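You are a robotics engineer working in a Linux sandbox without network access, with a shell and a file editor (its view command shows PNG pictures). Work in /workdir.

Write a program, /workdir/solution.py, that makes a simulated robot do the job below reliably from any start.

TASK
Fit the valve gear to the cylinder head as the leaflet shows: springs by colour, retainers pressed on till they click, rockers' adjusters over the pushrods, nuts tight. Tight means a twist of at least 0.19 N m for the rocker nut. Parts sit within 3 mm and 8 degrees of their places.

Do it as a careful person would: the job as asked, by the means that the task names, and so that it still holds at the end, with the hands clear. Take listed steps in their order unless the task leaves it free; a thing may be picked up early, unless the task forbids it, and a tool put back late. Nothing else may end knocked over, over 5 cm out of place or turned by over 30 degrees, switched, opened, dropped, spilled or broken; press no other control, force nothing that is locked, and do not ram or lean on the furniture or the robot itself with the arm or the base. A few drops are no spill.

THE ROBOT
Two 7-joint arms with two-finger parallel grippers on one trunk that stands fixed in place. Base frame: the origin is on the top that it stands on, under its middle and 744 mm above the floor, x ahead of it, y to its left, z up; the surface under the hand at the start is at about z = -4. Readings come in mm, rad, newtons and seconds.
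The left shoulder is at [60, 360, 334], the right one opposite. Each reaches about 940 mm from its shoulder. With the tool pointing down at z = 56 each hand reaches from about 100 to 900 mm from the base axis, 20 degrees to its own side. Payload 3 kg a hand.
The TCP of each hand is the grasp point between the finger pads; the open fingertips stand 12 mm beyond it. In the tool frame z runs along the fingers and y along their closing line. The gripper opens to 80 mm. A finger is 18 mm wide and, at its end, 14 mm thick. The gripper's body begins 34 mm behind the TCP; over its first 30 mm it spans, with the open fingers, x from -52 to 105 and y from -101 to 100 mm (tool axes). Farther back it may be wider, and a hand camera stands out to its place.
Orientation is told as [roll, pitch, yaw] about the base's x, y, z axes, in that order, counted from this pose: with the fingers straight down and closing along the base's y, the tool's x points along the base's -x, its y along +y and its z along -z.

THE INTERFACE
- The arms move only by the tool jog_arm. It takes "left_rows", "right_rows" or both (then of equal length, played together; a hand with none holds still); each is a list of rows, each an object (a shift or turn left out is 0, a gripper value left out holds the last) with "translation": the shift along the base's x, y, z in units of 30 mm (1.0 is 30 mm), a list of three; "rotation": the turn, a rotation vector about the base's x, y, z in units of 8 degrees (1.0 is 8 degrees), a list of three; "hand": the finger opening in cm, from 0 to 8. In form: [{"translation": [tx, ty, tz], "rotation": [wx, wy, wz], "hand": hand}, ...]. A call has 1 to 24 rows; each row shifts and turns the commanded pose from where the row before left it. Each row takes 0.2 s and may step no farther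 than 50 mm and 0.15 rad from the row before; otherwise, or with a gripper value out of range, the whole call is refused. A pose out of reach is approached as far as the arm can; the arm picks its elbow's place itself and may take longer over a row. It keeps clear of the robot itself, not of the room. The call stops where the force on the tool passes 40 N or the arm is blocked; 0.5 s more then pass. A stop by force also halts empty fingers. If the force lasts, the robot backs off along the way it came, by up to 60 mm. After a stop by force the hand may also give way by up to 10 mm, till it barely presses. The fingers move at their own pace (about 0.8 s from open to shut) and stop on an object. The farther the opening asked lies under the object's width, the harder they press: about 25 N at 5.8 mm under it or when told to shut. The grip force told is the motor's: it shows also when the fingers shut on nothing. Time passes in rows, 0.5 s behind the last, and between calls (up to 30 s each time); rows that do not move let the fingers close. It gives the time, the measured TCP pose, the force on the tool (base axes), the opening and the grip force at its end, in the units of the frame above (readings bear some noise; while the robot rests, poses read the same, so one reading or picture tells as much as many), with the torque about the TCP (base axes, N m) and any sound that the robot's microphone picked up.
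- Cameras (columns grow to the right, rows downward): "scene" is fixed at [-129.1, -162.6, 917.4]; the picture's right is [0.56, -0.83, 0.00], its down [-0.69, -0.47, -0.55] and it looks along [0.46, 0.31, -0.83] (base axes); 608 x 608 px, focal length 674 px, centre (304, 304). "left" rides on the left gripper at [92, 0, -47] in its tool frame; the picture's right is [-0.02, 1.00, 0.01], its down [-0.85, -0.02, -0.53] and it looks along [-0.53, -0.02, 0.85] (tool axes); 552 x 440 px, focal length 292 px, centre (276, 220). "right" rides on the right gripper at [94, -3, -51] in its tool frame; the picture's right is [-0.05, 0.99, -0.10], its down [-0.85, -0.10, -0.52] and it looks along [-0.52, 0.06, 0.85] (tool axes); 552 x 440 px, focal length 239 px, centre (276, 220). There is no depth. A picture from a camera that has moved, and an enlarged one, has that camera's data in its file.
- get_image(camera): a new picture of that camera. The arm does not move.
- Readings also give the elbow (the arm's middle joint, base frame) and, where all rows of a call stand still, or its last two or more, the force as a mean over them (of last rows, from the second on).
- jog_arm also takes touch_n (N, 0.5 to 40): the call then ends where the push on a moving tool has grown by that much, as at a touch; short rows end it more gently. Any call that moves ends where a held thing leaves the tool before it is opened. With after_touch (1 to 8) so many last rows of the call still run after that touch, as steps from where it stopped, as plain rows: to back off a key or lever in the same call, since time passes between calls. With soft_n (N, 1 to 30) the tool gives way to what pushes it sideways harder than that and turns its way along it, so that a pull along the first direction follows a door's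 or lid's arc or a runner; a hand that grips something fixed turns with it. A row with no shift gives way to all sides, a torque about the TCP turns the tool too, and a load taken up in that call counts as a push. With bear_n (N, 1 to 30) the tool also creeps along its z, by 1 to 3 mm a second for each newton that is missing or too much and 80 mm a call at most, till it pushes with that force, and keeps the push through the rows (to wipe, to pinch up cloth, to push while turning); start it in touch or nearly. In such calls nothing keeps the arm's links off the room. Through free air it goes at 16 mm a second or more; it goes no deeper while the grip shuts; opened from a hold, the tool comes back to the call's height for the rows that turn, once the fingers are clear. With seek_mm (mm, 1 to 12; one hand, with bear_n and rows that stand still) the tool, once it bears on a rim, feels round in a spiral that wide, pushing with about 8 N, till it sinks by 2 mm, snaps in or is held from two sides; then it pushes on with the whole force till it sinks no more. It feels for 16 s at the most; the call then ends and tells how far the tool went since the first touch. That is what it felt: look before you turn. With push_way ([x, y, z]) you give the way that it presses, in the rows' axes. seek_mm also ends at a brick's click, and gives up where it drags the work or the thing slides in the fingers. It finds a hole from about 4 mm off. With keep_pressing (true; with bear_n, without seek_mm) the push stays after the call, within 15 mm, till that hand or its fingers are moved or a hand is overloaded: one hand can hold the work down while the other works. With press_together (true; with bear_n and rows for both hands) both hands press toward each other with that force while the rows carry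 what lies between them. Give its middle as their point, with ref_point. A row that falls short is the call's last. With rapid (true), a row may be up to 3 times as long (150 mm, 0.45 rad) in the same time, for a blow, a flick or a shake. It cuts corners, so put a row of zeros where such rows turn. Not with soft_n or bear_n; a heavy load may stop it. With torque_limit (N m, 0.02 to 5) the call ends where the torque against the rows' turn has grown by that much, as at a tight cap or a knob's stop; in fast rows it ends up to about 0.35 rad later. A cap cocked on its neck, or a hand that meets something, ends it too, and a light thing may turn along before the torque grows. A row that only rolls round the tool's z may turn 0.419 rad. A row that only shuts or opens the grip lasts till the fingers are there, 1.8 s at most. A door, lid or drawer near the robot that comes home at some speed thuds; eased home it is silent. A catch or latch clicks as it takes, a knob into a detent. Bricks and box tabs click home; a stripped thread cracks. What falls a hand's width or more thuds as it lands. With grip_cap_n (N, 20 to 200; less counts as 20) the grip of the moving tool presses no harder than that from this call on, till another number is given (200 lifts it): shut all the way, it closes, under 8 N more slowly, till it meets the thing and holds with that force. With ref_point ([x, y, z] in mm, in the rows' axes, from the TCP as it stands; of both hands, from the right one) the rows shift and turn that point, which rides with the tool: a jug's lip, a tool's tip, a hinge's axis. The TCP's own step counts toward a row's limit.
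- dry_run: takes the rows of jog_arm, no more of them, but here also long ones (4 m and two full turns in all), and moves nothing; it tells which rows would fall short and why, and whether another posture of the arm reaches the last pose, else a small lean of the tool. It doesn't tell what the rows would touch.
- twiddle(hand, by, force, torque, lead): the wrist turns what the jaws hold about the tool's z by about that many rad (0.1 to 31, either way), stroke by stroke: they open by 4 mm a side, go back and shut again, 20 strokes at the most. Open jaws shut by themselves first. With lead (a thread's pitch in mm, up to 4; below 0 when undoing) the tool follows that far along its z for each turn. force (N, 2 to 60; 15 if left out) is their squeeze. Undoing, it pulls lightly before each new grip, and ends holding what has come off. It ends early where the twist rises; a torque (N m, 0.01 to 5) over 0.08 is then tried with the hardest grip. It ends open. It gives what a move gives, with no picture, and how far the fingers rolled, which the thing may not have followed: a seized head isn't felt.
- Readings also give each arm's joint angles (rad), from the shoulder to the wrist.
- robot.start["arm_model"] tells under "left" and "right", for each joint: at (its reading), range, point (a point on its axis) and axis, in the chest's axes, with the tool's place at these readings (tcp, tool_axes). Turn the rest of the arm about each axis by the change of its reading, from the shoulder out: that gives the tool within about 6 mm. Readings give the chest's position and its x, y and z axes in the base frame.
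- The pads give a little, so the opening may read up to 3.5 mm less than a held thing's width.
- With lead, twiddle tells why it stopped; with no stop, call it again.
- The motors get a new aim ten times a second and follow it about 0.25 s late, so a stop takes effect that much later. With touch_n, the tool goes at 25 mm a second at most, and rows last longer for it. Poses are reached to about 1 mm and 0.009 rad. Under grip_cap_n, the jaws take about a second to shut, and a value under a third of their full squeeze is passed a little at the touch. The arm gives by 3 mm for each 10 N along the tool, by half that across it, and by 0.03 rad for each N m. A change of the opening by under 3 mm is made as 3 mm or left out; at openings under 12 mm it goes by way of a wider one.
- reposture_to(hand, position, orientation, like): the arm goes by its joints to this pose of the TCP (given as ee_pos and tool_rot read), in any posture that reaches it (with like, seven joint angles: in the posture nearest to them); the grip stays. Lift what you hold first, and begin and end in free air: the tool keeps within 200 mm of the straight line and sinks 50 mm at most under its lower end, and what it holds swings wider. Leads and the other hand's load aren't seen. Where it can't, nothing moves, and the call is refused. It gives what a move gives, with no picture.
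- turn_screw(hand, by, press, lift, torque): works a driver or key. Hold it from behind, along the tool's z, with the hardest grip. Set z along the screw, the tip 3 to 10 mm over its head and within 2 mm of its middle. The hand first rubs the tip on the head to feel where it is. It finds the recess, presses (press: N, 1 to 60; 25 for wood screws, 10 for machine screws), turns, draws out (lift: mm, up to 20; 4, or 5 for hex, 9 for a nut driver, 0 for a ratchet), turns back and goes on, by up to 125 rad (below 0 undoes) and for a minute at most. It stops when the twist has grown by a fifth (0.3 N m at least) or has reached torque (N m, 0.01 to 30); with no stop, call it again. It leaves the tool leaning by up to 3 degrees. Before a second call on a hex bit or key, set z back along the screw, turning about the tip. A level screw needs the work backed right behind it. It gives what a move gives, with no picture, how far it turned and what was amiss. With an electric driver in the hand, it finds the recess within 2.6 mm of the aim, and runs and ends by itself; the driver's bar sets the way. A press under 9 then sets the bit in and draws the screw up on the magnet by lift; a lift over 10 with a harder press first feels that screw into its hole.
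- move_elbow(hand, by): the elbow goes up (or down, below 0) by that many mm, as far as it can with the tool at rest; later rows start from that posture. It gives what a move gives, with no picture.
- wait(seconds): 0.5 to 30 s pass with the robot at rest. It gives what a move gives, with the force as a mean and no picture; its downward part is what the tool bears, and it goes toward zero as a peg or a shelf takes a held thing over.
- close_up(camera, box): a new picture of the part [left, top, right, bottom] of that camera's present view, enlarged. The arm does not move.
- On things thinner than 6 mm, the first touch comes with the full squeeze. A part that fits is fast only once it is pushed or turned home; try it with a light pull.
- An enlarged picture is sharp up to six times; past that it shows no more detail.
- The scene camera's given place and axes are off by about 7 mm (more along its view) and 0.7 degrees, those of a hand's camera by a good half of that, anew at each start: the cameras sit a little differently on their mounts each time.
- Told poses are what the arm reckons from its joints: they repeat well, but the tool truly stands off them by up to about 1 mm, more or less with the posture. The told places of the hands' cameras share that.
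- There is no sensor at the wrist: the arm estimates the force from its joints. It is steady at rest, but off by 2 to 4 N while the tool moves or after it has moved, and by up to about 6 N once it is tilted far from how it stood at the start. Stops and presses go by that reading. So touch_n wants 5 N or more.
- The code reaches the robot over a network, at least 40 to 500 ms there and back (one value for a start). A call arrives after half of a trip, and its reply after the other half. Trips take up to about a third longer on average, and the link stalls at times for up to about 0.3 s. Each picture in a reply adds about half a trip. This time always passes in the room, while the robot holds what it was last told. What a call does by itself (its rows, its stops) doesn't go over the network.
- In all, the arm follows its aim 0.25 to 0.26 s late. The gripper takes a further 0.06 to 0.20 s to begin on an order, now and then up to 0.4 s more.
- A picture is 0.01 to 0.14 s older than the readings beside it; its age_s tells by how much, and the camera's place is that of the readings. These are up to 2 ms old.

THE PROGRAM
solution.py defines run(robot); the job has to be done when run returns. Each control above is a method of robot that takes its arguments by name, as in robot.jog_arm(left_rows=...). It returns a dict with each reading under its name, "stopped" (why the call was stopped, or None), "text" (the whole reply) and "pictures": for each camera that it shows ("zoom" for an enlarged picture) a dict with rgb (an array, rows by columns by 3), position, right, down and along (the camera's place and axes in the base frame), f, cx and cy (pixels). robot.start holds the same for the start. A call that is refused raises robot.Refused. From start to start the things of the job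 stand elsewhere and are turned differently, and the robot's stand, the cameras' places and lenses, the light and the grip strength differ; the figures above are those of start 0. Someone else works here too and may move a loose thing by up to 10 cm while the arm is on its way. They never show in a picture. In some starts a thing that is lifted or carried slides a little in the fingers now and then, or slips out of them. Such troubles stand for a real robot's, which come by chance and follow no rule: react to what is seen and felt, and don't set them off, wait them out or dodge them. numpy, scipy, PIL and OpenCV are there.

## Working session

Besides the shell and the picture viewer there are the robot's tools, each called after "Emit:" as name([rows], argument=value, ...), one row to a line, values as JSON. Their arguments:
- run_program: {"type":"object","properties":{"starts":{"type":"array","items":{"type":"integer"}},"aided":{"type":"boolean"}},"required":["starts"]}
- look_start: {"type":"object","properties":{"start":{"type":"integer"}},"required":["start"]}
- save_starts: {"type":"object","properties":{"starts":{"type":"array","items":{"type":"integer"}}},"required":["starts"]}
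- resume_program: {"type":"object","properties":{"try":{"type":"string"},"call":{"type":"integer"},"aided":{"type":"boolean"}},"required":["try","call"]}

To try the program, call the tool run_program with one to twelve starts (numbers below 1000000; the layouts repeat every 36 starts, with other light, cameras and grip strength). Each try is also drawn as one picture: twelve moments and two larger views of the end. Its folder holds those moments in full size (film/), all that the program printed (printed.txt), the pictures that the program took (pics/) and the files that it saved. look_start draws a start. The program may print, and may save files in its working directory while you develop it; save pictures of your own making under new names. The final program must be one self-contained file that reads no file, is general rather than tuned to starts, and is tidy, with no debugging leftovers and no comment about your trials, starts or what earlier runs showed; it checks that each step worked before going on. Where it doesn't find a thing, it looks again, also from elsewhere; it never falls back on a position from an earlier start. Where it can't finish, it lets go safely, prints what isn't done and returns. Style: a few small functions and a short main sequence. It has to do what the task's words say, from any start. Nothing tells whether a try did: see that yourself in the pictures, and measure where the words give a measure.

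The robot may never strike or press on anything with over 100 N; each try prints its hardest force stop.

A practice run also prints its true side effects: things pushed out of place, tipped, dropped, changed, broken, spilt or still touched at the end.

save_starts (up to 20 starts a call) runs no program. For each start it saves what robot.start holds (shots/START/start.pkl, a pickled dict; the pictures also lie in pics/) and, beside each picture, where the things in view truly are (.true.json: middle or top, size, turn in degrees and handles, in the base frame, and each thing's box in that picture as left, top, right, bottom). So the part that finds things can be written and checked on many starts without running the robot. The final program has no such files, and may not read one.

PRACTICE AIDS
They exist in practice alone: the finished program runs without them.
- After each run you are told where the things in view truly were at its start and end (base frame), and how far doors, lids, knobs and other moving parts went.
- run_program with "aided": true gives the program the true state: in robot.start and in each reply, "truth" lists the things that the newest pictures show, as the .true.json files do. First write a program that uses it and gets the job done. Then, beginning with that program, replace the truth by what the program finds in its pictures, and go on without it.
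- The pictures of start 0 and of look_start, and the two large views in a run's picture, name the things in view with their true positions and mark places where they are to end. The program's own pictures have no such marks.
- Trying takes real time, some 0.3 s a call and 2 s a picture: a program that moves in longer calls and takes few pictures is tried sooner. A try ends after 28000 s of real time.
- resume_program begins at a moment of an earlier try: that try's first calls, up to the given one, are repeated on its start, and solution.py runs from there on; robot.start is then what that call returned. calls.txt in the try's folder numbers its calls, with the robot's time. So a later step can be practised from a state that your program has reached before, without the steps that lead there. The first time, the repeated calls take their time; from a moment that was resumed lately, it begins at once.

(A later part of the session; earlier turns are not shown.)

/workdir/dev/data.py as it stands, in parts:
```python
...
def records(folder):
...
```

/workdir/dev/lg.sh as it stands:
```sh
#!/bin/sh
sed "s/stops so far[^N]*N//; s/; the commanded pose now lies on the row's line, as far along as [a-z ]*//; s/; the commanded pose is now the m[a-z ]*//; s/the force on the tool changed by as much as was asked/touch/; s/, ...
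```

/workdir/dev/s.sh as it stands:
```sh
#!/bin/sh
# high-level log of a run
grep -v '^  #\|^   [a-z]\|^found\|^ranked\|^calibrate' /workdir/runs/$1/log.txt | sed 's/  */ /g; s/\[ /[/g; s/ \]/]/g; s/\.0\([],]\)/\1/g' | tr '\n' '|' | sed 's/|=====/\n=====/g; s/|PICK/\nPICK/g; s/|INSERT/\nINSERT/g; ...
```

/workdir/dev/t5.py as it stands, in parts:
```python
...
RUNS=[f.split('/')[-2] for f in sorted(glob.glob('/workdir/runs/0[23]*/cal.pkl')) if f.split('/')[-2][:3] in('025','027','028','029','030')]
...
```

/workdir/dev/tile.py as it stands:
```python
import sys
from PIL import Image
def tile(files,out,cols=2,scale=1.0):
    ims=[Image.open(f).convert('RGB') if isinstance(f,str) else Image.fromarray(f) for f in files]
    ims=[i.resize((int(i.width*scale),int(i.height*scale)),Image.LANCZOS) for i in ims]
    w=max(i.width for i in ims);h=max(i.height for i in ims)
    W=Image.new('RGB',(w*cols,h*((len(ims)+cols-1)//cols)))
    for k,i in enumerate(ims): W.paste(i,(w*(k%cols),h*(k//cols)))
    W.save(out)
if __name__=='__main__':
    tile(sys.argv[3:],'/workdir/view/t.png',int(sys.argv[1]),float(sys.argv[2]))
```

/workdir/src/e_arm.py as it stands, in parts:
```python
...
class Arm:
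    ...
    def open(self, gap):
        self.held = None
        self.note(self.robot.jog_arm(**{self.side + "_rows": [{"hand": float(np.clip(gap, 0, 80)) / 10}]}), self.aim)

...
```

```bash
cd /workdir; cat /tmp/r1.txt; for s in 36 44 48 50; do echo "== $s"; grep PRINT runs/031_start$s/log.txt | uniq -c | cut -c1-150; done
```

```text
025 36 19 rbbr t27 min 0.51
025 38 20 rbbr t24 min 0.55
025 39 20 rbbr t27 min 0.48
027 1 20 rbbr t25 min 0.59
027 10 20 rbbr t27 min 0.54 EXTRA nut [ 228. -305.   10.] 1.56 0.59
027 13 20 rbbr t26 min 0.52
027 2 20 rbbr t28 min 0.43 EXTRA nut [ 287. -269.   11.] 1.51 0.43
027 27 19 rbbr t27 min 0.46 BAD rocker [175.0, -52.0, 8.0] 0 []
027 7 20 rbbr t32 min 0.53
028 40 20 rbbr t37 min 0.46 BAD rocker [177.0, -234.0, 8.0] 0 [(16, 0.63)]
028 41 20 rbbr t47 min 0.54
028 44 20 rbbr t45 min 0.50
028 46 20 rbbr t126 min 0.51 EXTRA nut [ 228. -306.   10.] 1.56 0.60
028 47 20 rbbr t122 min 0.59
028 48 20 rbbr t35 min 0.51
028 49 20 rbbr t31 min 0.52
028 50 19 rbbr t32 min 0.58 EXTRA retainer [206. 248.   9.] 0.82 0.72
028 51 20 rbbr t35 min 0.51
028 52 20 rbbr t32 min 0.49
029 42 20 rbbr t33 min 0.42
029 45 20 rbbr t30 min 0.46
029 53 20 rbbr t30 min 0.50
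029 54 20 rbbr t28 min 0.56
029 55 20 rbbr t25 min 0.60
029 56 20 rbbr t26 min 0.58
029 57 20 rbbr t26 min 0.52
029 58 20 rbbr t29 min 0.54 BAD rocker [443.0, -456.0, 21.0] 0 [] EXTRA rocker [ 448. -461.   18.] 1.96 0.54
029 59 20 rbbr t29 min 0.47 EXTRA nut [ 325. -542.    7.] 0.00 0.47
029 60 19 rbbr t34 min 0.60 BAD rocker [498.0, -283.0, 16.0] 30 []
030 61 20 rbbr t30 min 0.44 EXTRA nut [ 209. -152.    7.] 0.00 0.44
030 62 20 rbbr t31 min 0.45
030 64 20 rbbr t39 min 0.42 EXTRA nut [ 205. -189.   13.] 0.00 0.49 EXTRA nut [ 200. -235.   13.] 0.00 0.42
030 65 20 rbbr t39 min 0.47
030 66 20 rbbr t33 min 0.50
030 67 20 rbbr t31 min 0.53 EXTRA retainer [308. -41.  11.] 0.20 0.67
030 68 20 rbbr t42 min 0.42 EXTRA nut [166. 386.  13.] 1.90 0.42 EXTRA retainer [  36. -267.    1.] 1.56 0.51
030 69 20 rbbr t31 min 0.56
030 70 20 rbbr t32 min 0.54
030 71 20 rbbr t29 min 0.57
== 36
      1 PRINT blue spring 2: no free way was found
      1 PRINT blue spring 3: the left arm fell short
      5 PRINT retainer 3: the left arm fell short
      1 PRINT retainer 3: no free way was found
      4 PRINT retainer 3: the left arm fell short
      1 PRINT pushrod 3: the part slipped out of the fingers
      1 PRINT rocker 3: the part slipped out of the fingers
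     16 PRINT nut 4: no free way was found
      1 PRINT Stopped, as nut 4 could not be fitted. Not done: nut 4
== 44
      1 PRINT retainer 1: no free way was found
      1 PRINT retainer 2: the left arm fell short
     13 PRINT retainer 2: no free way was found
      1 PRINT Stopped, as retainer 2 could not be fitted. Not done: retainer 2, retainer 3, retainer 4, pushrod 1, pushrod 2, pushrod 3, pushrod 4, ro
== 48
      1 PRINT retainer 3: the part was not where it had been seen
      6 PRINT retainer 3: the part was lost from sight
      1 PRINT retainer 3: the part was not where it had been seen
      2 PRINT retainer 3: the part was lost from sight
      5 PRINT retainer 3: no free way was found
      1 PRINT Stopped, as retainer 3 could not be fitted. Not done: retainer 3, retainer 4, pushrod 1, pushrod 2, pushrod 3, pushrod 4, rocker 1, rock
== 50
      1 PRINT red spring 1: the left arm fell short
      1 PRINT blue spring 2: the part was lost from sight
      1 PRINT blue spring 3: the part was not where it had been seen
      1 PRINT retainer 2: no free way was found
     16 PRINT retainer 3: no free way was found
      1 PRINT Stopped, as retainer 3 could not be fitted. Not done: retainer 3, retainer 4, pushrod 1, pushrod 2, pushrod 3, pushrod 4, rocker 1, rock
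```

```bash
cd /workdir && sh dev/s.sh 031_start48 | tail -n +11 | cut -c1-700 | head -30
```

```text
===== red spring 4 call 142 t 255.5
PICK red spring 4 left [410.04 272.31 20.18] lean 0.0 hand z [0. 0. 1.] gap 36 held [-0. 0. -18.09] 0.0| TRUE ([410, 272, 20], -59, 0)|recheck red spring [410.04 272.31 20.18] [410.73 271.74 18.16] 0.0 0.83| TRUE ([410, 272, 20], -59, 0)|near [410.85 271.88 18.14] 0.0 0.79 0.77 q [-1.9 -0.21 2.3 2.8 0.65 0.26 -0.75]| TRUE ([380, 272, 185], -59, 0)|held [0.36 0.14 -18.07] [-0.01 0. 1.] [0.72 0.38]
INSERT red spring 4 left [294.21 -19.13 84.8]| TRUE ([292, -20, 184], -30, 1)|held [0.52 0.05 -17.8] [-0.01 0. 1.] [0.77 0.31]|head [328.72 59.19 49.51] -1.6016 0.51| TRUE ([293, -19, 123], -25, 1)|held [0.83 0.06 -17.93] [-0.01 0. 1.] [0.76 0.39]|head [328.93 59.24 49.41] -1.603 0.47|short [0.36 0.13 -0.78]| TRUE ([293, -19, 67], -24, 1)|held [0.96 -0.07 -17.85] [-0.05 -0. 1.] [0.69 0.42]|miss [0.5 0.02 -0.71] q [-0.77 -0.75 1.92 2.47 1.18 0.78 0.2]| TRUE ([293, -19, 66], -24, 0)|confirm red spring 4 [-0.2 0.1 -0.49] [-0.02 0. 1.] 0.79 empty 0.06
===== retainer 1 call 169 t 296.4
PICK retainer 1 left [331.84 516.42 -3.1] lean 0.0 hand z [0. 0. 1.] gap 38 held [0. 0. -9.46] 0.0| TRUE ([332, 517, -4], 44, 0)|recheck retainer [331.84 516.42 -3.1] [332.09 516.33 -4.46] 0.0 0.76| TRUE ([332, 517, -4], 44, 0)|near [332.55 516.38 -5.68] 0.0 0.66 0.6 q [-0.92 0.22 0.18 2.89 -0.81 0.06 -0.18]| TRUE ([333, 517, 194], 44, 0)|held [1.19 -0.05 -9.32] [0.02 -0. 1.] [0.71 0.17]
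INSERT retainer 1 left [297.72 139.81 97.75]| TRUE ([297, 140, 194], 42, 1)|held [1.91 0.06 -9.13] [0.02 0. 1.] [0.69 0.14]|head [328.8 59.13 49.79] -1.601 0.53| TRUE ([296, 139, 111], 42, 1)|held [1.54 0.03 -9.29] [0.02 0. 1.] [0.7 0.54]|head [328.46 59.41 49.26] -1.6017 0.5|short [-0.53 0.34 10.02]|sought [2.57 -0.46 3.22]| TRUE ([299, 139, 94], 41, 13)|held [2.09 0.02 -12.24] [-0. 0. 1.] [0.25 0.33]|miss [3.16 -0.67 0.29] q [-0.54 -0.59 1.59 2.86 1.21 0.63 -0.36]| TRUE ([296, 139, 112], 41, 13)|held [2.24 0. -12.15] [-0.02 0. 1.] [0.29 0.23]|head [328.29 59.62 49.3] -1.6014 0.51|short [-0.25 0.24 5.26]|sought [1.45 -0.56 0.66]| TRUE ([297, 140, 96], 41, 34)|held [2.42 0. -15.71] [0.01 0. 
===== retainer 2 call 214 t 372.4
PICK retainer 2 left [306.15 216.1 6.05] lean 0.0 hand z [0. 0. 1.] gap 38 held [0. 0. -9.46] 0.0| TRUE ([299, 139, 89], 130, 0)|recheck retainer [306.15 216.1 6.05] [306.72 214.43 6.85] 0.0 0.62| TRUE ([299, 139, 89], 130, 0)|near [307.04 214.07 6.28] 0.0 0.5 0.53 q [-0.87 -0.77 1.88 2.88 1.6 0.72 -2.06]| TRUE ([299, 139, 89], 130, 0)|held [-0.24 0.01 -9.3] [-0.01 -0. 1.] [0.58 0.15]
INSERT retainer 2 left [296.98 86.86 97.64]| TRUE ([299, 139, 89], 130, 0)|held [0.5 -0.04 -9.64] [0.02 0. 1.] [0.66 0.16]|head [328.39 58.84 49.71] -1.6008 0.52| TRUE ([299, 139, 89], 130, 0)|held [0.81 -0.05 -9.62] [0.01 0. 1.] [0.6 0.11]|head [328.35 58.94 49.47] -1.6032 0.46|short [0.63 -0.46 9.28]|sought [2.23 -0.66 -0.02]| TRUE ([298, 139, 89], 130, 0)|held [1.18 -0.06 -9.51] [-0.02 0. 1.] [0.5 0.11]|miss [2.62 -0.76 0.1] q [-0.55 -0.99 1.69 2.72 1.41 0.98 -0.33]| TRUE ([298, 139, 89], 130, 0)|confirm retainer 2 [0.54 -0.02 0.41] [-0. -0.01 1.] 0.57 empty 0.28|top [0.73 -0.05 1.6]
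===== retainer 3 call 249 t 425.6
PICK retainer 3 left [282.48 337.47 8.46] lean 0.19 hand z [0.11 0.11 0.99] gap 38 held [0. 0. -9.46] 0.0| TRUE ([283, 339, 7], 53, 0)|recheck retainer [282.48 337.47 8.46] [282.59 337.96 7.86] 0.11 0.56|settled [283.65 338.07 9.07] 0.0 0.48| TRUE ([283, 339, 7], 53, 0)|near [282.06 337.46 5.8] 0.0 0.64 0.7 q [-1.22 -0.54 1.72 3.02 1.47 0.69 -3.3]| TRUE ([283, 339, 7], 53, 0)|held [-1.06 0.01 -11.04] [0.14 0. 0.99] [0.05 0.05]
INSERT retainer 3 left [294.23 33.66 98.82]| TRUE ([299, 139, 89], 130, 0)|held [-0.91 -0.02 -15.24] [0.14 -0. 0.99] [0.13 0.16]|head [328.58 58.88 49.59] -1.6019 0.49| TRUE ([299, 139, 89], 130, 0)|held [-0.71 -0.03 -14.81] [0.14 -0. 0.99] [0.13 0.16]|head [329.25 59.16 49.36] -1.5997 0.47|short [-0.01 -0.17 -1.21]| TRUE ([299, 139, 89], 130, 0)|held [-0.23 -0.05 -9.35] [0.14 -0. 0.99] [0.25 0.23]|miss [0.35 -0.21 -0.18] q [-0.53 -0.9 1.78 2.64 1.36 0.75 0.09]| TRUE ([299, 139, 89], 130, 0)|confirm retainer 3 [0.59 0.74 3.44] [-0. 0. 1.] 0.29 empty 0.25| TRUE ([299, 139, 89], 130, 0)|confirm retainer 3 [-0.11 0.44 2.8] [0. -0. 1.] 0.31 empty 0.25| TRUE ([299, 139, 89], 130, 0)|confirm retai
PICK retainer 3 right [413.21 -453.14 15.75] lean 0.62 hand z [0.48 0.43 0.76] gap 38 held [3.36 0. -6.85] 1.32| TRUE ([299, 139, 89], 130, 0)|recheck retainer [413.21 -453.14 15.75] [411.58 -452.24 15.66] 0.62 0.12
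PRINT retainer 3: the part was not where it had been seen
PICK retainer 3 right [154.38 -447.25 15.84] lean 1.5 hand z [0. -0.64 0.76] gap 38 held [-2.8 0. -8.04] 0.94| TRUE ([299, 139, 89], 130, 0)|recheck retainer [154.38 -447.25 15.84] [154.32 -449.21 15.26] 1.33 0.59|settled [154.24 -447.25 15.57] 1.5 0.49| TRUE ([299, 139, 89], 130, 0)|near [153.84 -449.01 14.33] 1.34 0.23 0.03 q [-2.37 -1.12 1.84 2.97 1.37 1.67 -0.54]
PRINT retainer 3: the part was lost from sight
PICK retainer 3 right [154.24 -447.25 15.57] lean 1.5 hand z [0. -0.64 0.76] gap 38 held [-2.81 0. -8.03] 0.95| TRUE ([299, 139, 89], 130, 0)|recheck retainer [154.24 -447.25 15.57] [153.83 -449.05 15.31] 1.32 0.61|settled [152.3 -450.14 19.14] 1.31 0.44| TRUE ([299, 139, 89], 130, 0)|near [152.8 -450.15 19.45] 1.31 0.25 0.03 q [-2.4 -1.03 1.81 2.98 1.31 1.59 -0.53]
PRINT retainer 3: the part was lost from sight
PICK retainer 3 right [152.3 -450.14 19.14] lean 1.31 hand z [0. -0.75 0.66] gap 38 held [-2.87 0. -7.94] 0.98| TRUE ([299, 139, 89], 130, 0)|recheck retainer [152.3 -450.14 19.14] [151.54 -451.32 19.07] 1.26 0.71|settled [152.54 -450.71 20.78] 1.32 0.4| TRUE ([299, 139, 89], 130, 0)|near [153.29 -450.86 17.91] 1.26 0.27 0.05 q [-2.59 -1. 1.88 2.88 1.19 1.64 -0.57]
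PRINT retainer 3: the part was lost from sight
PICK retainer 3 right [152.54 -450.71 20.78] lean 1.32 hand z [0.01 -0.75 0.66] gap 38 held [-2.86 0. -7.95] 0.97| TRUE ([299, 139, 89], 130, 0)|recheck retainer [152.54 -450.71 20.78] [152.34 -452.03 20.42] 1.25 0.71|settled [152.31 -451.64 19.84] 1.25 0.52| TRUE ([299, 139, 89], 130, 0)|near [153.02 -451.05 17.62] 1.25 0.26 0.04 q [-2.61 -1. 1.89 2.88 1.18 1.63 -0.58]
PRINT retainer 3: the part was lost from sight
PICK retainer 3 right [152.31 -451.64 19.84] lean 1.25 hand z [0.01 -0.75 0.66] gap 38 held [-2.99 -0. -7.76] 1.04| TRUE ([299, 139, 89], 130, 0)|recheck retainer [152.31 -451.64 19.84] [151.96 -451.79 19.96] 1.25 0.69|settled [153.87 -450.77 16.42] 1.24 0.51| TRUE ([299, 139, 89], 130, 0)|near [153.46 -450.61 16.28] 1.24 0.27 0.04 q [-2.62 -1. 1.91 2.88 1.2 1.63 -0.57]
PRINT retainer 3: the part was lost from sight
PICK retainer 3 right [153.87 -450.77 16.42] lean 1.24 hand z [-0.01 -0.75 0.66] gap 38 held [-3. -0. -7.73] 1.05| TRUE ([299, 139, 89], 130, 0)|recheck retainer [153.87 -450.77 16.42] [153.9 -450.32 16.49] 1.25 0.67|settled [153.29 -450.16 14.49] 1.24 0.5| TRUE ([299, 139, 89], 130, 0)|near [153.87 -450.43 16.07] 1.26 0.16 0.04 q [-2.63 -0.99 1.91 2.88 1.21 1.62 -0.56]
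PRINT retainer 3: the part was lost from sight
PICK retainer 3 right [153.29 -450.16 14.49] lean 1.24 hand z [-0.01 -0.64 0.76] gap 38 held [-3.23 0. -7.26] 1.2| TRUE ([299, 139, 89], 130, 0)|recheck retainer [153.29 -450.16 14.49] [153.06 -451.05 14.54] 1.26 0.22
PRINT retainer 3: the part was not where it had been seen
PICK retainer 3 right [150.62 -449.29 15.25] lean 1.31 hand z [0. -0.75 0.66] gap 38 held [-2.89 -0. -7.92] 0.98| TRUE ([299, 139, 89], 130, 0)|recheck retainer [150.62 -449.29 15.25] [150.2 -450.07 15.16] 1.25 0.71|settled [149.73 -449.21 12.98] 1.27 0.56| TRUE ([299, 139, 89], 130, 0)|near [148.83 -448.68 11.07] 1.26 0.3 0.06 q [-2.62 -0.99 1.92 2.88 1.2 1.6 -0.58]
PRINT retainer 3: the part was lost from sight
```

```bash
cd /workdir && sh dev/lg.sh 031_start48 | awk '/===== retainer 1/,/===== retainer 2/' | tail -n +22 | cut -c1-260
```

```text
  #184 dry_run l every row is in reach
INSERT retainer 1 left [297.72 139.81  97.75]
  #185 jog l t=324.7  [297.7, 139.4, 201.7] [-0.002, -0.017, -0.299] F[0.6, 0.7, -0.1] Tz0.05 g24.6/25.5
     TRUE ([297.0, 140.0, 194.0], 42.0, 1)
held [ 1.91  0.06 -9.13] [0.02 0.   1.  ] [0.69 0.14]
head [328.8   59.13  49.79] -1.601 0.53
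  #187 jog l t=329.1 {'touch_n': 12} [297.3, 139.4, 119.1] [-0.002, -0.017, -0.299] F[0.2, 1.4, 0.7] Tz0.09 g24.6/25.6
     TRUE ([296.0, 139.0, 111.0], 42.0, 1)
held [ 1.54  0.03 -9.29] [0.02 0.   1.  ] [0.7  0.54]
head [328.46  59.41  49.26] -1.6017 0.5
  #189 jog l t=330.6  [296.4, 140.3, 113.7] [-0.002, -0.019, -0.297] F[0.3, 1.5, 0.4] Tz0.05 g24.6/25.9
  #190 jog l t=332.3 {'touch_n': 6} [296.3, 140.3, 107.6] [-0.001, -0.019, -0.299] F[-4.7, 2.0, 10.6] Tz0.04 g24.6/26.3 stopped in row 4: touch
short [-0.53  0.34 10.02]
  #191 jog l t=336.2 {'bear_n': 9, 'seek_mm': 3} [299.3, 139.5, 100.8] [-0.002, -0.018, -0.297] F[-1.1, 0.6, 1.2] Tz0.07 g24.6/26.2 the left tool went since the first touch: [3.0, -0.8, -6.7] stopped in row 4: it sank and bears again, or is held from two sides
  #192 jog l t=337.1  [299.1, 139.4, 102.5] [-0.002, -0.018, -0.299] F[-0.4, 0.9, -1.3] Tz-0.05 g24.6/26.2
  #193 jog l t=338.4 {'touch_n': 6} [299.4, 139.5, 100.8] [-0.002, -0.019, -0.297] F[0.1, 0.8, -1.5] Tz-0.04 g24.6/25.9 stopped in row 1: touch
sought [ 2.57 -0.46  3.22]
     TRUE ([299.0, 139.0, 94.0], 41.0, 13)
held [  2.09   0.02 -12.24] [-0.  0.  1.] [0.25 0.33]
miss [ 3.16 -0.67  0.29] q [-0.54 -0.59  1.59  2.86  1.21  0.63 -0.36]
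  #195 jog l t=340.4  [296.9, 139.5, 118.9] [-0.002, -0.019, -0.297] F[0.1, 1.9, -1.4] Tz-0.08 g24.6/26.0
     TRUE ([296.0, 139.0, 112.0], 41.0, 13)
held [  2.24   0.   -12.15] [-0.02  0.    1.  ] [0.29 0.23]
head [328.29  59.62  49.3 ] -1.6014 0.51
  #197 jog l t=341.6  [296.0, 140.4, 116.6] [0.0, 0.024, -0.298] F[-0.8, 1.2, -0.6] Tz0.05 g24.6/25.7
  #198 jog l t=343.6 {'touch_n': 6} [296.1, 140.5, 105.8] [0.0, 0.023, -0.298] F[-1.9, 1.0, 1.0] Tz0.01 g24.5/25.7 stopped in row 6: touch
short [-0.25  0.24  5.26]
  #199 jog l t=350.2 {'bear_n': 9, 'seek_mm': 3} [297.8, 139.7, 101.4] [0.002, 0.016, -0.293] F[-0.2, 0.8, 1.7] Tz0.03 g24.4/26.1 the left tool went since the first touch: [1.6, -0.6, -4.2] stopped in row 4: it sank and bears again, or is held from two sides
  #200 jog l t=351.2  [297.8, 139.8, 103.2] [0.002, 0.014, -0.295] F[-0.1, 0.7, 0.3] Tz-0.06 g24.4/26.1
  #201 jog l t=353.0 {'touch_n': 6} [297.8, 139.7, 101.2] [0.002, 0.016, -0.295] F[1.1, 0.4, 0.8] Tz0.03 g24.4/25.6 stopped in row 4: touch
sought [ 1.45 -0.56  0.66]
     TRUE ([297.0, 140.0, 96.0], 41.0, 34)
held [  2.42   0.   -15.71] [0.01 0.   1.  ] [0.25 0.25]
miss [ 1.62 -0.58 -2.89] q [-0.55 -0.57  1.58  2.85  1.15  0.65 -0.33]
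  #203 jog l t=354.4  [297.8, 139.8, 101.2] [0.002, 0.016, -0.295] F[0.4, 0.7, 0.8] Tz0.01 g32.4/0.0
  #204 jog l t=355.8  [297.8, 139.4, 123.3] [0.002, 0.014, -0.295] F[0.6, 1.0, -1.5] Tz-0.11 g32.4/0.0
  #205 jog l t=356.9  [297.9, 140.1, 158.1] [0.004, 0.002, -0.295] F[1.1, -1.5, -1.5] Tz-0.06 g32.4/0.0
     TRUE ([297.0, 140.0, 96.0], 41.0, 31)
confirm retainer 1 [-0.14 -0.04  2.99] [-0.  0.  1.] 0.36 empty 0.28
  #207 jog l t=361.1  [298.3, 139.9, 183.4] [0.0, -0.004, -2.293] F[1.3, -0.3, -2.0] Tz-0.12 g32.4/0.0
     TRUE ([297.0, 140.0, 96.0], 41.0, 31)
confirm retainer 1 [-0.46  0.51  3.01] [-0.    0.01  1.  ] 0.44 empty 0.31
  #209 jog l t=363.4  [298.6, 139.6, 115.1] [0.0, -0.002, -2.29] F[0.2, 0.6, 0.5] Tz0.07 g32.4/0.1
  #210 jog l t=364.7  [299.6, 139.5, 115.8] [0.002, -0.002, -2.29] F[1.3, 0.0, 1.7] Tz0.01 g13.9/1.2
  #211 jog l t=368.7  [299.5, 141.5, 114.1] [-0.002, 0.002, -0.293] F[3.8, 4.8, 2.6] Tz0.04 g14.4/2.8
  #212 jog l t=369.9 {'touch_n': 6} [298.5, 141.4, 113.0] [0.002, 0.004, -0.293] F[0.2, 1.4, 0.7] Tz-0.02 g13.4/0.1 stopped in row 3: touch
top [0.23 1.72 8.07]
  #213 jog l t=371.5 {'bear_n': 22} [298.6, 139.2, 105.8] [0.0, 0.004, -0.295] F[2.3, 0.4, 1.6] Tz-0.05 g13.4/0.1 heard: snap  stopped in row 5: the force on the tool passed its limit at 117 N (the readings are from after the stop)
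  #214 jog l t=372.4  [298.3, 139.6, 113.9] [0.0, 0.002, -0.293] F[0.5, -0.7, -1.2] Tz-0.09 g13.4/0.1 
===== retainer 2 call 214 t 372.4
```

```bash
cd /workdir && for r in 025_start36 025_start38 025_start39 031_start36 031_start44 031_start48 031_start50; do echo "== $r $(grep calibrate runs/$r/log.txt | awk '{print $NF}' | cut -c1-5 | tr '\n' ' ')"; awk '/^INSERT/{k=$2; if(k=="red"||k=="blue")k="spring"} /^held/{h=$0} /g[0-9.]+\//{match($0,/ g[0-9.]+\//); g=substr($0,RSTART,RLENGTH)} /^short/{ if(k=="retainer"||k=="nut") print k,g,h,$0} /^sought/{print "      ",k,$0} /^top/{if(k=="retainer")print "      ",$0}' runs/$r/log.txt | sed 's/  */ /g'; done
```

```text
== 025_start36 0.930 0.933 
retainer g22.0/ held [ 1.3 -0.13 -10.29] [-0.02 -0. 1. ] [0.7 0.72] short [ 1.56 0.17 -0.36]
 top [0.49 0.65 0.75]
nut g22.3/ held [ 0.73 0.01 -11.08] [0.02 0. 1. ] [0.76 0.28] short [0.19 0.65 8.66]
 nut sought [ 0.09 -0.35 5.16]
== 025_start38 0.999 0.999 
retainer g24.0/ held [ 0.35 -0.1 -9.93] [-0.02 -0. 1. ] [0.54 0.3 ] short [ 1.66 -0.19 -0.57]
 top [0.16 0.92 1.75]
nut g23.7/ held [ -0.38 -0.13 -10.6 ] [0.03 0. 1. ] [0.67 0.18] short [-0.38 -0.38 7.01]
== 025_start39 0.987 0.989 
retainer g23.8/ held [ 2.43 -0.06 -10.21] [0.02 0. 1. ] [0.66 0.17] short [-0.6 -0.87 7.98]
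 retainer sought [-0.2 -2.07 -1.02]
 top [ 0.43 -0.31 1.68]
nut g24.2/ held [ 1.04 -0.04 -11.17] [-0.01 -0. 1. ] [0.63 0.25] short [-0.03 -0.77 7.8 ]
== 031_start36 0.928 0.932 
retainer g22.0/ held [ 0.5 -0.05 -10.38] [ 0.02 -0. 1. ] [0.74 0.69] short [0.43 0.82 8.63]
 retainer sought [1.53 0.42 0.23]
 top [0. 0.42 3.49]
retainer g22.0/ held [ 0.89 -0.02 -10.71] [0.02 0. 1. ] [0.67 0.63] short [0.91 0.24 0.32]
 top [0.34 0.64 3.01]
retainer g21.8/ held [ 1.4 -0.14 -11.12] [ 0.02 -0. 1. ] [0.72 0.21] short [0.67 0.04 3.08]
 top [0.76 0.28 1.27]
retainer g22.3/ held [ 0.81 -0.09 -10.29] [ 0.02 -0. 1. ] [0.63 0.21] short [0.36 0.15 8.7 ]
 retainer sought [ 0.66 -0.35 -0.2 ]
 top [ 0.48 -0.18 0.06]
nut g22.3/ held [ 0.32 -0. -10.78] [0.01 0. 1. ] [0.77 0.3 ] short [-0.11 0.3 9.17]
 nut sought [ 0.19 -0.3 5.17]
nut g22.0/ held [ 0.05 -0.14 -10.74] [ 0.02 -0. 1. ] [0.78 0.21] short [-0.35 0.09 5.68]
nut g22.3/ held [ -0.76 0.03 -10.69] [0.01 0. 1. ] [0.77 0.24] short [ 0.44 -0.07 8.97]
 nut sought [0.24 0.13 5.17]
== 031_start44 1.067 1.065 
retainer g25.2/ held [ 0.73 -0.09 -9.69] [0.02 0. 1. ] [0.63 0.57] short [ 1.36 -0.32 9.81]
 retainer sought [ 2.36 -0.22 -0.49]
retainer g25.2/ held [ 2.12 -0.13 -9.2 ] [ 0. -0. 1.] [0.57 0.19] short [ 0.29 0.18 11.5 ]
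 retainer sought [ 3.19 -0.92 -0. ]
retainer g25.2/ held [ 2.94 -0.18 -9.78] [-0.07 -0. 1. ] [0.57 0.58] short [ 0.15 -0.25 10.64]
 retainer sought [ 3.05 -1.15 -0.96]
 top [0.16 0.08 2.07]
== 031_start48 1.014 1.013 
retainer g24.6/ held [ 1.54 0.03 -9.29] [0.02 0. 1. ] [0.7 0.54] short [-0.53 0.34 10.02]
 retainer sought [ 2.57 -0.46 3.22]
retainer g24.5/ held [ 2.24 0. -12.15] [-0.02 0. 1. ] [0.29 0.23] short [-0.25 0.24 5.26]
 retainer sought [ 1.45 -0.56 0.66]
 top [0.23 1.72 8.07]
retainer g24.5/ held [ 0.81 -0.05 -9.62] [0.01 0. 1. ] [0.6 0.11] short [ 0.63 -0.46 9.28]
 retainer sought [ 2.23 -0.66 -0.02]
 top [ 0.73 -0.05 1.6 ]
retainer g38.2/ held [ -0.71 -0.03 -14.81] [ 0.14 -0. 0.99] [0.13 0.16] short [-0.01 -0.17 -1.21]
== 031_start50 0.968 0.968 
 spring sought [ 1.59 -0.33 -1.5 ]
retainer g23.0/ held [ 1.7 0.14 -9.7 ] [0.02 0. 1. ] [0.76 0.19] short [-0.33 0.27 8.43]
 retainer sought [-1.43 -0.33 -0.47]
 top [0.65 0.37 1.71]
retainer g22.8/ held [ 1.56 0.08 -11.2 ] [-0.02 -0. 1. ] [0.66 0.68] short [1.43 0.5 8.26]
 retainer sought [ 1.63 -0.6 -0.44]
 top [ 0.17 -0.08 2.21]
```

```bash
cd /workdir && sh dev/lg.sh 031_start36 | grep -B3 -m4 'fell short' | cut -c1-330; echo; sh dev/lg.sh 031_start36 | grep -B5 -m1 'no free way' | cut -c1-300; echo;  sh dev/lg.sh 031_start44 | grep -B5 -m3 'PRINT' | cut -c1-300; echo;  sh dev/lg.sh 031_start50 | grep -B4 -m5 'PRINT' | cut -c1-300
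```

```text
held [ -0.85   0.08 -17.45] [ 0.15 -0.    0.99] [0.62 0.38]
head [302.03 197.27  50.97] -1.6272 0.59
  #193 jog l t=352.4  [270.9, 173.9, 136.2] [0.002, -0.136, -0.056] F[1.7, -2.6, -0.2] Tz-0.04 g21.5/30.2 left hand out of reach, approached as far as the arm can: row 1 (row 1: joint 4 at its end (1 is at the shoulder); short by 3.0 mm and 0.0 rad)
PRINT blue spring 3: the left arm fell short
--
     TRUE ([276.0, 273.0, 86.0], 86.0, 0)
recheck retainer [316.04 399.5   11.02] [315.56 399.55  10.21] 0.0 0.86
  #389 jog l t=688.4 {'touch_n': 12} [334.5, 401.7, 137.4] [0.002, 0.002, -2.091] F[0.7, -3.1, 2.0] Tz-0.16 g35.7/0.0 left hand out of reach, approached as far as the arm can: row 4 (row 4: the arm would meet the robot's body; short by 15.0 mm and 0.0 rad)
PRINT retainer 3: the left arm fell short
--
     TRUE ([276.0, 273.0, 86.0], 86.0, 0)
recheck retainer [316.04 399.5   11.02] [316.06 399.72  10.48] 0.0 0.79
  #396 jog l t=699.2 {'touch_n': 12} [334.7, 401.8, 136.8] [0.002, -0.002, -1.05] F[0.5, -1.7, 0.6] Tz-0.12 g35.7/0.1 left hand out of reach, approached as far as the arm can: row 4 (row 4: the arm would meet the robot's body; short by 16.0 mm and 0.0 rad)
PRINT retainer 3: the left arm fell short
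--
     TRUE ([276.0, 273.0, 86.0], 86.0, 0)
recheck retainer [316.04 399.5   11.02] [316.26 399.8   11.44] 0.0 0.81
  #403 jog l t=708.6 {'touch_n': 12} [333.6, 402.1, 134.7] [0.0, 0.002, -0.522] F[1.7, -1.4, 3.0] Tz-0.08 g35.7/0.0 left hand out of reach, approached as far as the arm can: row 4 (row 4: the arm would meet the robot's body; short by 13.0 mm and 0.0 rad)
PRINT retainer 3: the left arm fell short

  #131 dry_run l left hand would fall short: row 8 (row 8: joint 4 at its end (1 is at the shoulder); short by 5.0 mm and 0.0 rad; another posture of the arm reaches t
ranked 10.8
  #132 dry_run l left hand would fall short: row 8 (row 8: joint 4 at its end (1 is at the shoulder); short by 3.0 mm and 0.0 rad; another posture of the arm reaches t
ranked 11.1
  #133 dry_run l left hand would fall short: row 8 (row 8: joint 4 at its end (1 is at the shoulder); short by 5.0 mm and 0.0 rad; another posture of the arm reaches t
PRINT blue spring 2: no free way was found

  #179 dry_run r right hand would fall short: row 6, 7, 8, 9 (row 6: the arm would meet the other arm; short by 90.0 mm and 0.244 rad; no clear posture reaches the las
ranked 4.5
  #180 dry_run r right hand would fall short: row 6, 7, 8, 9 (row 6: the arm would meet the other arm; short by 89.0 mm and 0.227 rad; no clear posture reaches the las
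ranked 4.6
  #181 dry_run r right hand would fall short: row 6, 7, 8, 9 (row 6: the arm would meet the other arm; short by 32.0 mm and 0.035 rad; another posture of the arm reach
PRINT retainer 1: no free way was found
--
  #238 jog l t=351.9  [267.9, 123.4, 218.7] [0.004, -0.007, -0.331] F[0.0, -0.3, 0.8] Tz-0.02 g38.2/0.1
  #239 jog l t=355.9  [345.8, 407.4, 218.8] [-0.001, -0.15, -2.356] F[0.7, -0.4, -0.1] Tz-0.02 g38.2/0.0
     TRUE ([273.0, 395.0, 16.0], -16.0, 0)
recheck retainer [272.19 394.46  14.17] [270.81 393.89  13.42] 0.0 0.64
  #241 jog l t=363.1 {'touch_n': 12} [283.8, 396.6, 74.0] [-0.002, -0.15, -2.353] F[0.0, -0.9, 0.2] Tz-0.06 g38.2/0.0 left hand out of reach, approached as far as the arm can: row 9 (row 9: joint 4 at its end (1 is at the shoulder); short by 20.0 mm and 0.0 rad)
PRINT retainer 2: the left arm fell short
--
     TRUE ([318.0, 275.0, 16.0], -61.0, 0)
  #294 jog l t=461.3  [333.5, 266.0, 218.4] [0.0, 0.509, -1.567] F[-0.7, 0.0, 0.0] Tz-0.12 g35.5/0.0
     TRUE ([318.0, 275.0, 16.0], -61.0, 0)
rests [317.82 272.95   8.09] 0.0 0.6
  #296 jog l t=462.9  [358.2, 258.7, 218.3] [-0.002, -0.005, -1.572] F[-0.9, -0.3, 0.6] Tz-0.08 g35.5/0.0
PRINT retainer 2: no free way was found

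     TRUE ([305.0, 204.0, 184.0], -120.0, 3)
held [  1.58   0.05 -18.97] [0.07 0.   1.  ] [0.56 0.33]
head [298.06 138.52  55.22] -1.7644 0.56
  #83 jog l t=157.1 {'touch_n': 12} [283.5, 214.9, 151.4] [0.002, -0.066, 0.33] F[-0.1, -0.5, 0.1] Tz0.0 g22.0/34.0 left hand out of reach, approached as far as the arm can: row 4 (row 4: joint 2, 4 at its end (1 is at the shoulder); short by 9.0 mm and 0.0 rad)
PRINT red spring 1: the left arm fell short
--
recheck blue spring [370.92 300.62  27.08] [372.74 300.39  25.86] 0.0 0.82
  #132 jog r t=244.6 {'touch_n': 12} [370.9, 300.6, 76.7] [0.0, -0.003, 0.263] F[-0.4, -0.4, 1.7] Tz0.12 g35.0/0.1
     TRUE ([351.0, 361.0, 27.0], 37.0, 0)
near [371.87 300.19  28.25] 0.0 0.4 0.03 q [ 0.75  0.97  0.52  1.38 -0.53  0.93  1.13]
PRINT blue spring 2: the part was lost from sight
--
  #168 jog l t=300.3  [370.4, 301.6, 200.9] [-0.003, 0.001, 0.0] F[-0.3, -2.2, 0.2] Tz-0.11 g35.0/0.1
     TRUE ([428.0, 236.0, 27.0], -24.0, 0)
recheck blue spring [370.92 300.62  27.08] [371.1  300.53  27.11] 0.0 0.01
found blue spring 2 1 [0.84]
PRINT blue spring 3: the part was not where it had been seen
--
ranked 10.1
  #269 dry_run l left hand would fall short: row 8, 9 (row 8: joint 4, 7 at its end (1 is at the shoulder); short by 52.0 mm and 0.0 rad; another posture of the arm re
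ranked 10.2
  #270 dry_run l left hand would fall short: row 8, 9 (row 8: the arm would meet the robot's body; short by 70.0 mm and 0.0 rad; another posture of the arm reaches the
PRINT retainer 2: no free way was found
--
ranked 27.2
  #342 dry_run r right hand would fall short: row 6, 7, 8, 9 (row 6: the arm would meet the other arm; short by 24.0 mm and 0.035 rad; no clear posture reaches the las
ranked 27.3
  #343 dry_run r right hand would fall short: row 6, 7, 8, 9 (row 6: the arm would meet the other arm; short by 25.0 mm and 0.035 rad; no clear posture reaches the las
PRINT retainer 3: no free way was found
```

```bash
cd /workdir && export OMP_NUM_THREADS=1 OPENBLAS_NUM_THREADS=1 && cat > dev/k1.py <<'E'
from data import *
R=records('031_start36'); s=R[0][3]
print([k for k in s]); m=s['arm_model']['left']
for k,v in (m.items() if isinstance(m,dict) else enumerate(m)):
    if k=='joints':
        for j in v: print(j)
    else: print(k,v)
for n,name,kw,o in R[70:130]:
    if name in('jog_arm','reposture_to') and ('left_rows' in kw and len(kw['left_rows'])>5 or kw.get('hand')=='left'): print(n,name[:3],np.array(o['left_ee_pos']).round(),np.array(o['left_tool_rot']),np.array(o['left_joint angles']),np.array(o['left_elbow']).round())
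print(R[131][3]['text'])
E
python3 dev/k1.py
```

```text
['stopped', 'text', 'time_s', 'left_ee_pos', 'left_tool_rot', 'left_wrist_force', 'left_torque', 'left_finger_gap', 'left_grasp_force', 'left_joint angles', 'left_elbow', 'right_ee_pos', 'right_tool_rot', 'right_wrist_force', 'right_torque', 'right_finger_gap', 'right_grasp_force', 'right_joint angles', 'right_elbow', 'chest position', 'chest axes', 'truth', 'pictures', 'arm_model']
at [-0.40806, -0.51976, 0.01745, 2.47819, 0.00977, 1.18176, -0.39671]
range [[-2.86234, 2.86234], [-1.72788, 1.72788], [-2.86234, 2.86234], [0.10472, 3.03687], [-2.86234, 2.86234], [-0.57596, 3.12414], [-3.64774, 2.07694]]
point [[60.0, 360.0, 0.0], [60.0, 360.0, 0.0], [-84.0, 297.7, 274.3], [-17.7, 324.8, 315.3], [339.2, 473.4, 246.4], [339.2, 473.4, 246.4], [420.6, 507.4, 139.5]]
axis [[0.0, 0.0, -1.0], [-0.3968, 0.9179, 0.0], [0.4558, 0.197, -0.868], [-0.3828, 0.9238, 0.0087], [-0.854, -0.3574, 0.3782], [-0.3862, 0.9224, -0.0003], [-0.0013, -0.0002, 1.0]]
slides [False, False, False, False, False, False, False]
tcp [420.7, 507.4, 39.5]
tool_axes [[-1.0, 0.0002, -0.0013], [0.0002, 1.0, 0.0002], [0.0013, 0.0002, -1.0]]
72 jog [368. 470.  41.] [-0.   -0.    0.26] [-0.67  0.21  0.17  2.88 -0.55  0.06  0.31] [183. 439. 626.]
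78 jog [343. -32. 192.] [ 0.   -0.02 -2.1 ] [-0.03  0.04  0.97  2.45 -0.03  0.66 -1.13] [123. 294. 648.]
80 jog [343. -30.  56.] [ 0.   -0.02 -2.09] [ 0.24  0.47  0.61  2.41 -0.65  0.41 -0.7 ] [247. 266. 585.]
81 jog [343. -30.  40.] [ 0.   -0.02 -2.09] [ 0.28  0.51  0.56  2.39 -0.69  0.39 -0.66] [255. 259. 576.]
83 jog [343. -29.  87.] [ 0.   -0.02 -2.09] [ 0.16  0.39  0.71  2.44 -0.54  0.46 -0.77] [226. 279. 603.]
88 jog [290. 711. 300.] [0.  0.  0.2] [-1.15 -0.35  0.15  2.53  0.06  0.96 -0.84] [ 58. 325. 659.]
121 jog [346. 576. 190.] [0. 0. 0.] [-0.95 -0.34  0.33  2.83  0.18  0.64 -0.78] [ 64. 319. 658.]
123 jog [346. 576.  73.] [-0.  0.  0.] [-0.99  0.11  0.3   2.84 -0.15  0.2  -0.55] [142. 440. 640.]
126 jog [346. 576.  40.] [-0.    0.   -0.01] [-0.94  0.25  0.18  2.8  -0.4   0.11 -0.36] [165. 476. 621.]
left hand would fall short: row 8 (row 8: joint 4 at its end (1 is at the shoulder); short by 5.0 mm and 0.0 rad; another posture of the arm reaches the last pose)
```

```bash
cd /workdir && export OMP_NUM_THREADS=1 OPENBLAS_NUM_THREADS=1 && cat > dev/k2.py <<'E'
from t5 import *
seen=set(); out=[]
for f in RUNS:
    k=int(f.split('start')[1])%36
    if k in seen or not os.path.exists(f'runs/{f}/stock.pkl'): continue
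    seen.add(k); d=pickle.load(open(f'runs/{f}/stock.pkl','rb')); s=''
    for kind,p,m in d['loose']:
        r=np.hypot(p[0,3]-60,abs(p[1,3])-360)
        if r<232: s+=f' {kind[:3]}({p[0,3]:.0f},{p[1,3]:.0f})r{r:.0f}'
    out.append((k,s))
for k,s in sorted(out): print(k,s)
E
python3 dev/k2.py
```

```text
0  ret(263,410)r209
1  roc(169,-193)r200 ret(215,303)r165 ret(261,404)r206 ret(275,369)r215 ret(172,431)r132
2  nut(264,-251)r231 roc(191,-229)r185 ret(211,393)r154 ret(180,447)r148 ret(246,319)r190 ret(192,530)r215
3  nut(172,-261)r150 ret(232,294)r185 ret(289,331)r231
4  nut(228,-315)r174 roc(176,-234)r171 ret(226,261)r193 ret(269,373)r209 ret(253,305)r201
5  nut(186,-222)r186 roc(226,-283)r183 ret(278,319)r222
6  red(240,239)r216 nut(267,-292)r218 ret(119,142)r226
7  ret(150,524)r187 ret(221,397)r166
8  nut(226,-369)r166 roc(179,-237)r171 ret(218,277)r179 ret(272,395)r215 ret(289,343)r229
9  nut(257,-301)r205 roc(241,-452)r203 ret(205,220)r202
10  red(268,323)r212 nut(228,-305)r177 ret(118,491)r144 ret(177,301)r131 ret(174,390)r118 ret(231,301)r181
11  nut(226,-244)r202 ret(216,462)r187 ret(239,378)r180 ret(223,317)r169 ret(208,272)r173
12  nut(247,-223)r232 roc(157,-252)r145 ret(283,338)r224
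13  red(246,435)r201 roc(165,-270)r139 ret(187,419)r140 ret(161,473)r152 ret(219,387)r162 ret(218,302)r169
14  nut(201,-186)r224 roc(222,-250)r195 ret(206,248)r184 ret(249,451)r210 ret(276,375)r217
15  roc(291,-354)r231 ret(196,288)r154
16  roc(196,-263)r167 ret(269,373)r209 ret(233,287)r187 ret(227,345)r168 ret(137,456)r123
17  nut(286,-410)r232 ret(147,199)r183
18  nut(235,-225)r220 ret(213,321)r158 ret(214,274)r176 ret(235,405)r181
19  nut(246,-239)r222 nut(184,-239)r174 nut(192,-174)r228 ret(270,418)r218 ret(256,244)r228
20  nut(256,-390)r198 nut(252,-296)r203 ret(220,218)r214
21  nut(241,-277)r199 roc(223,-392)r166 ret(218,200)r225 ret(242,301)r191
22  blu(265,274)r222 nut(279,-286)r232 ret(168,231)r168
23  nut(255,-399)r199 nut(246,-328)r189 ret(108,134)r231
24  nut(235,-295)r187 roc(242,-347)r182 ret(161,255)r146 ret(207,269)r173 ret(243,294)r195
25 
26  nut(265,-391)r208 roc(252,-313)r198 ret(271,308)r217
27  nut(260,-286)r214 roc(211,-375)r152 ret(226,207)r226 ret(178,287)r138
28  red(268,387)r210 red(266,320)r210 nut(205,-189)r225 nut(200,-235)r188 ret(178,231)r175 ret(188,354)r128 ret(217,295)r170
29  nut(269,-376)r209 roc(212,-384)r154 roc(211,-293)r165 ret(174,281)r139 ret(263,354)r203
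30  nut(229,-359)r169 nut(269,-414)r216
31  roc(245,-364)r185 roc(225,-282)r183 ret(104,203)r163
32  nut(166,386)r109 ret(266,287)r219 ret(203,387)r146 ret(36,-267)r96
33  nut(239,-272)r200 roc(220,-384)r162 ret(99,185)r180
34  ret(152,162)r218 ret(246,235)r224
35  nut(263,-304)r211 nut(216,-309)r164 roc(234,-391)r177 ret(176,296)r132 ret(254,242)r227
```

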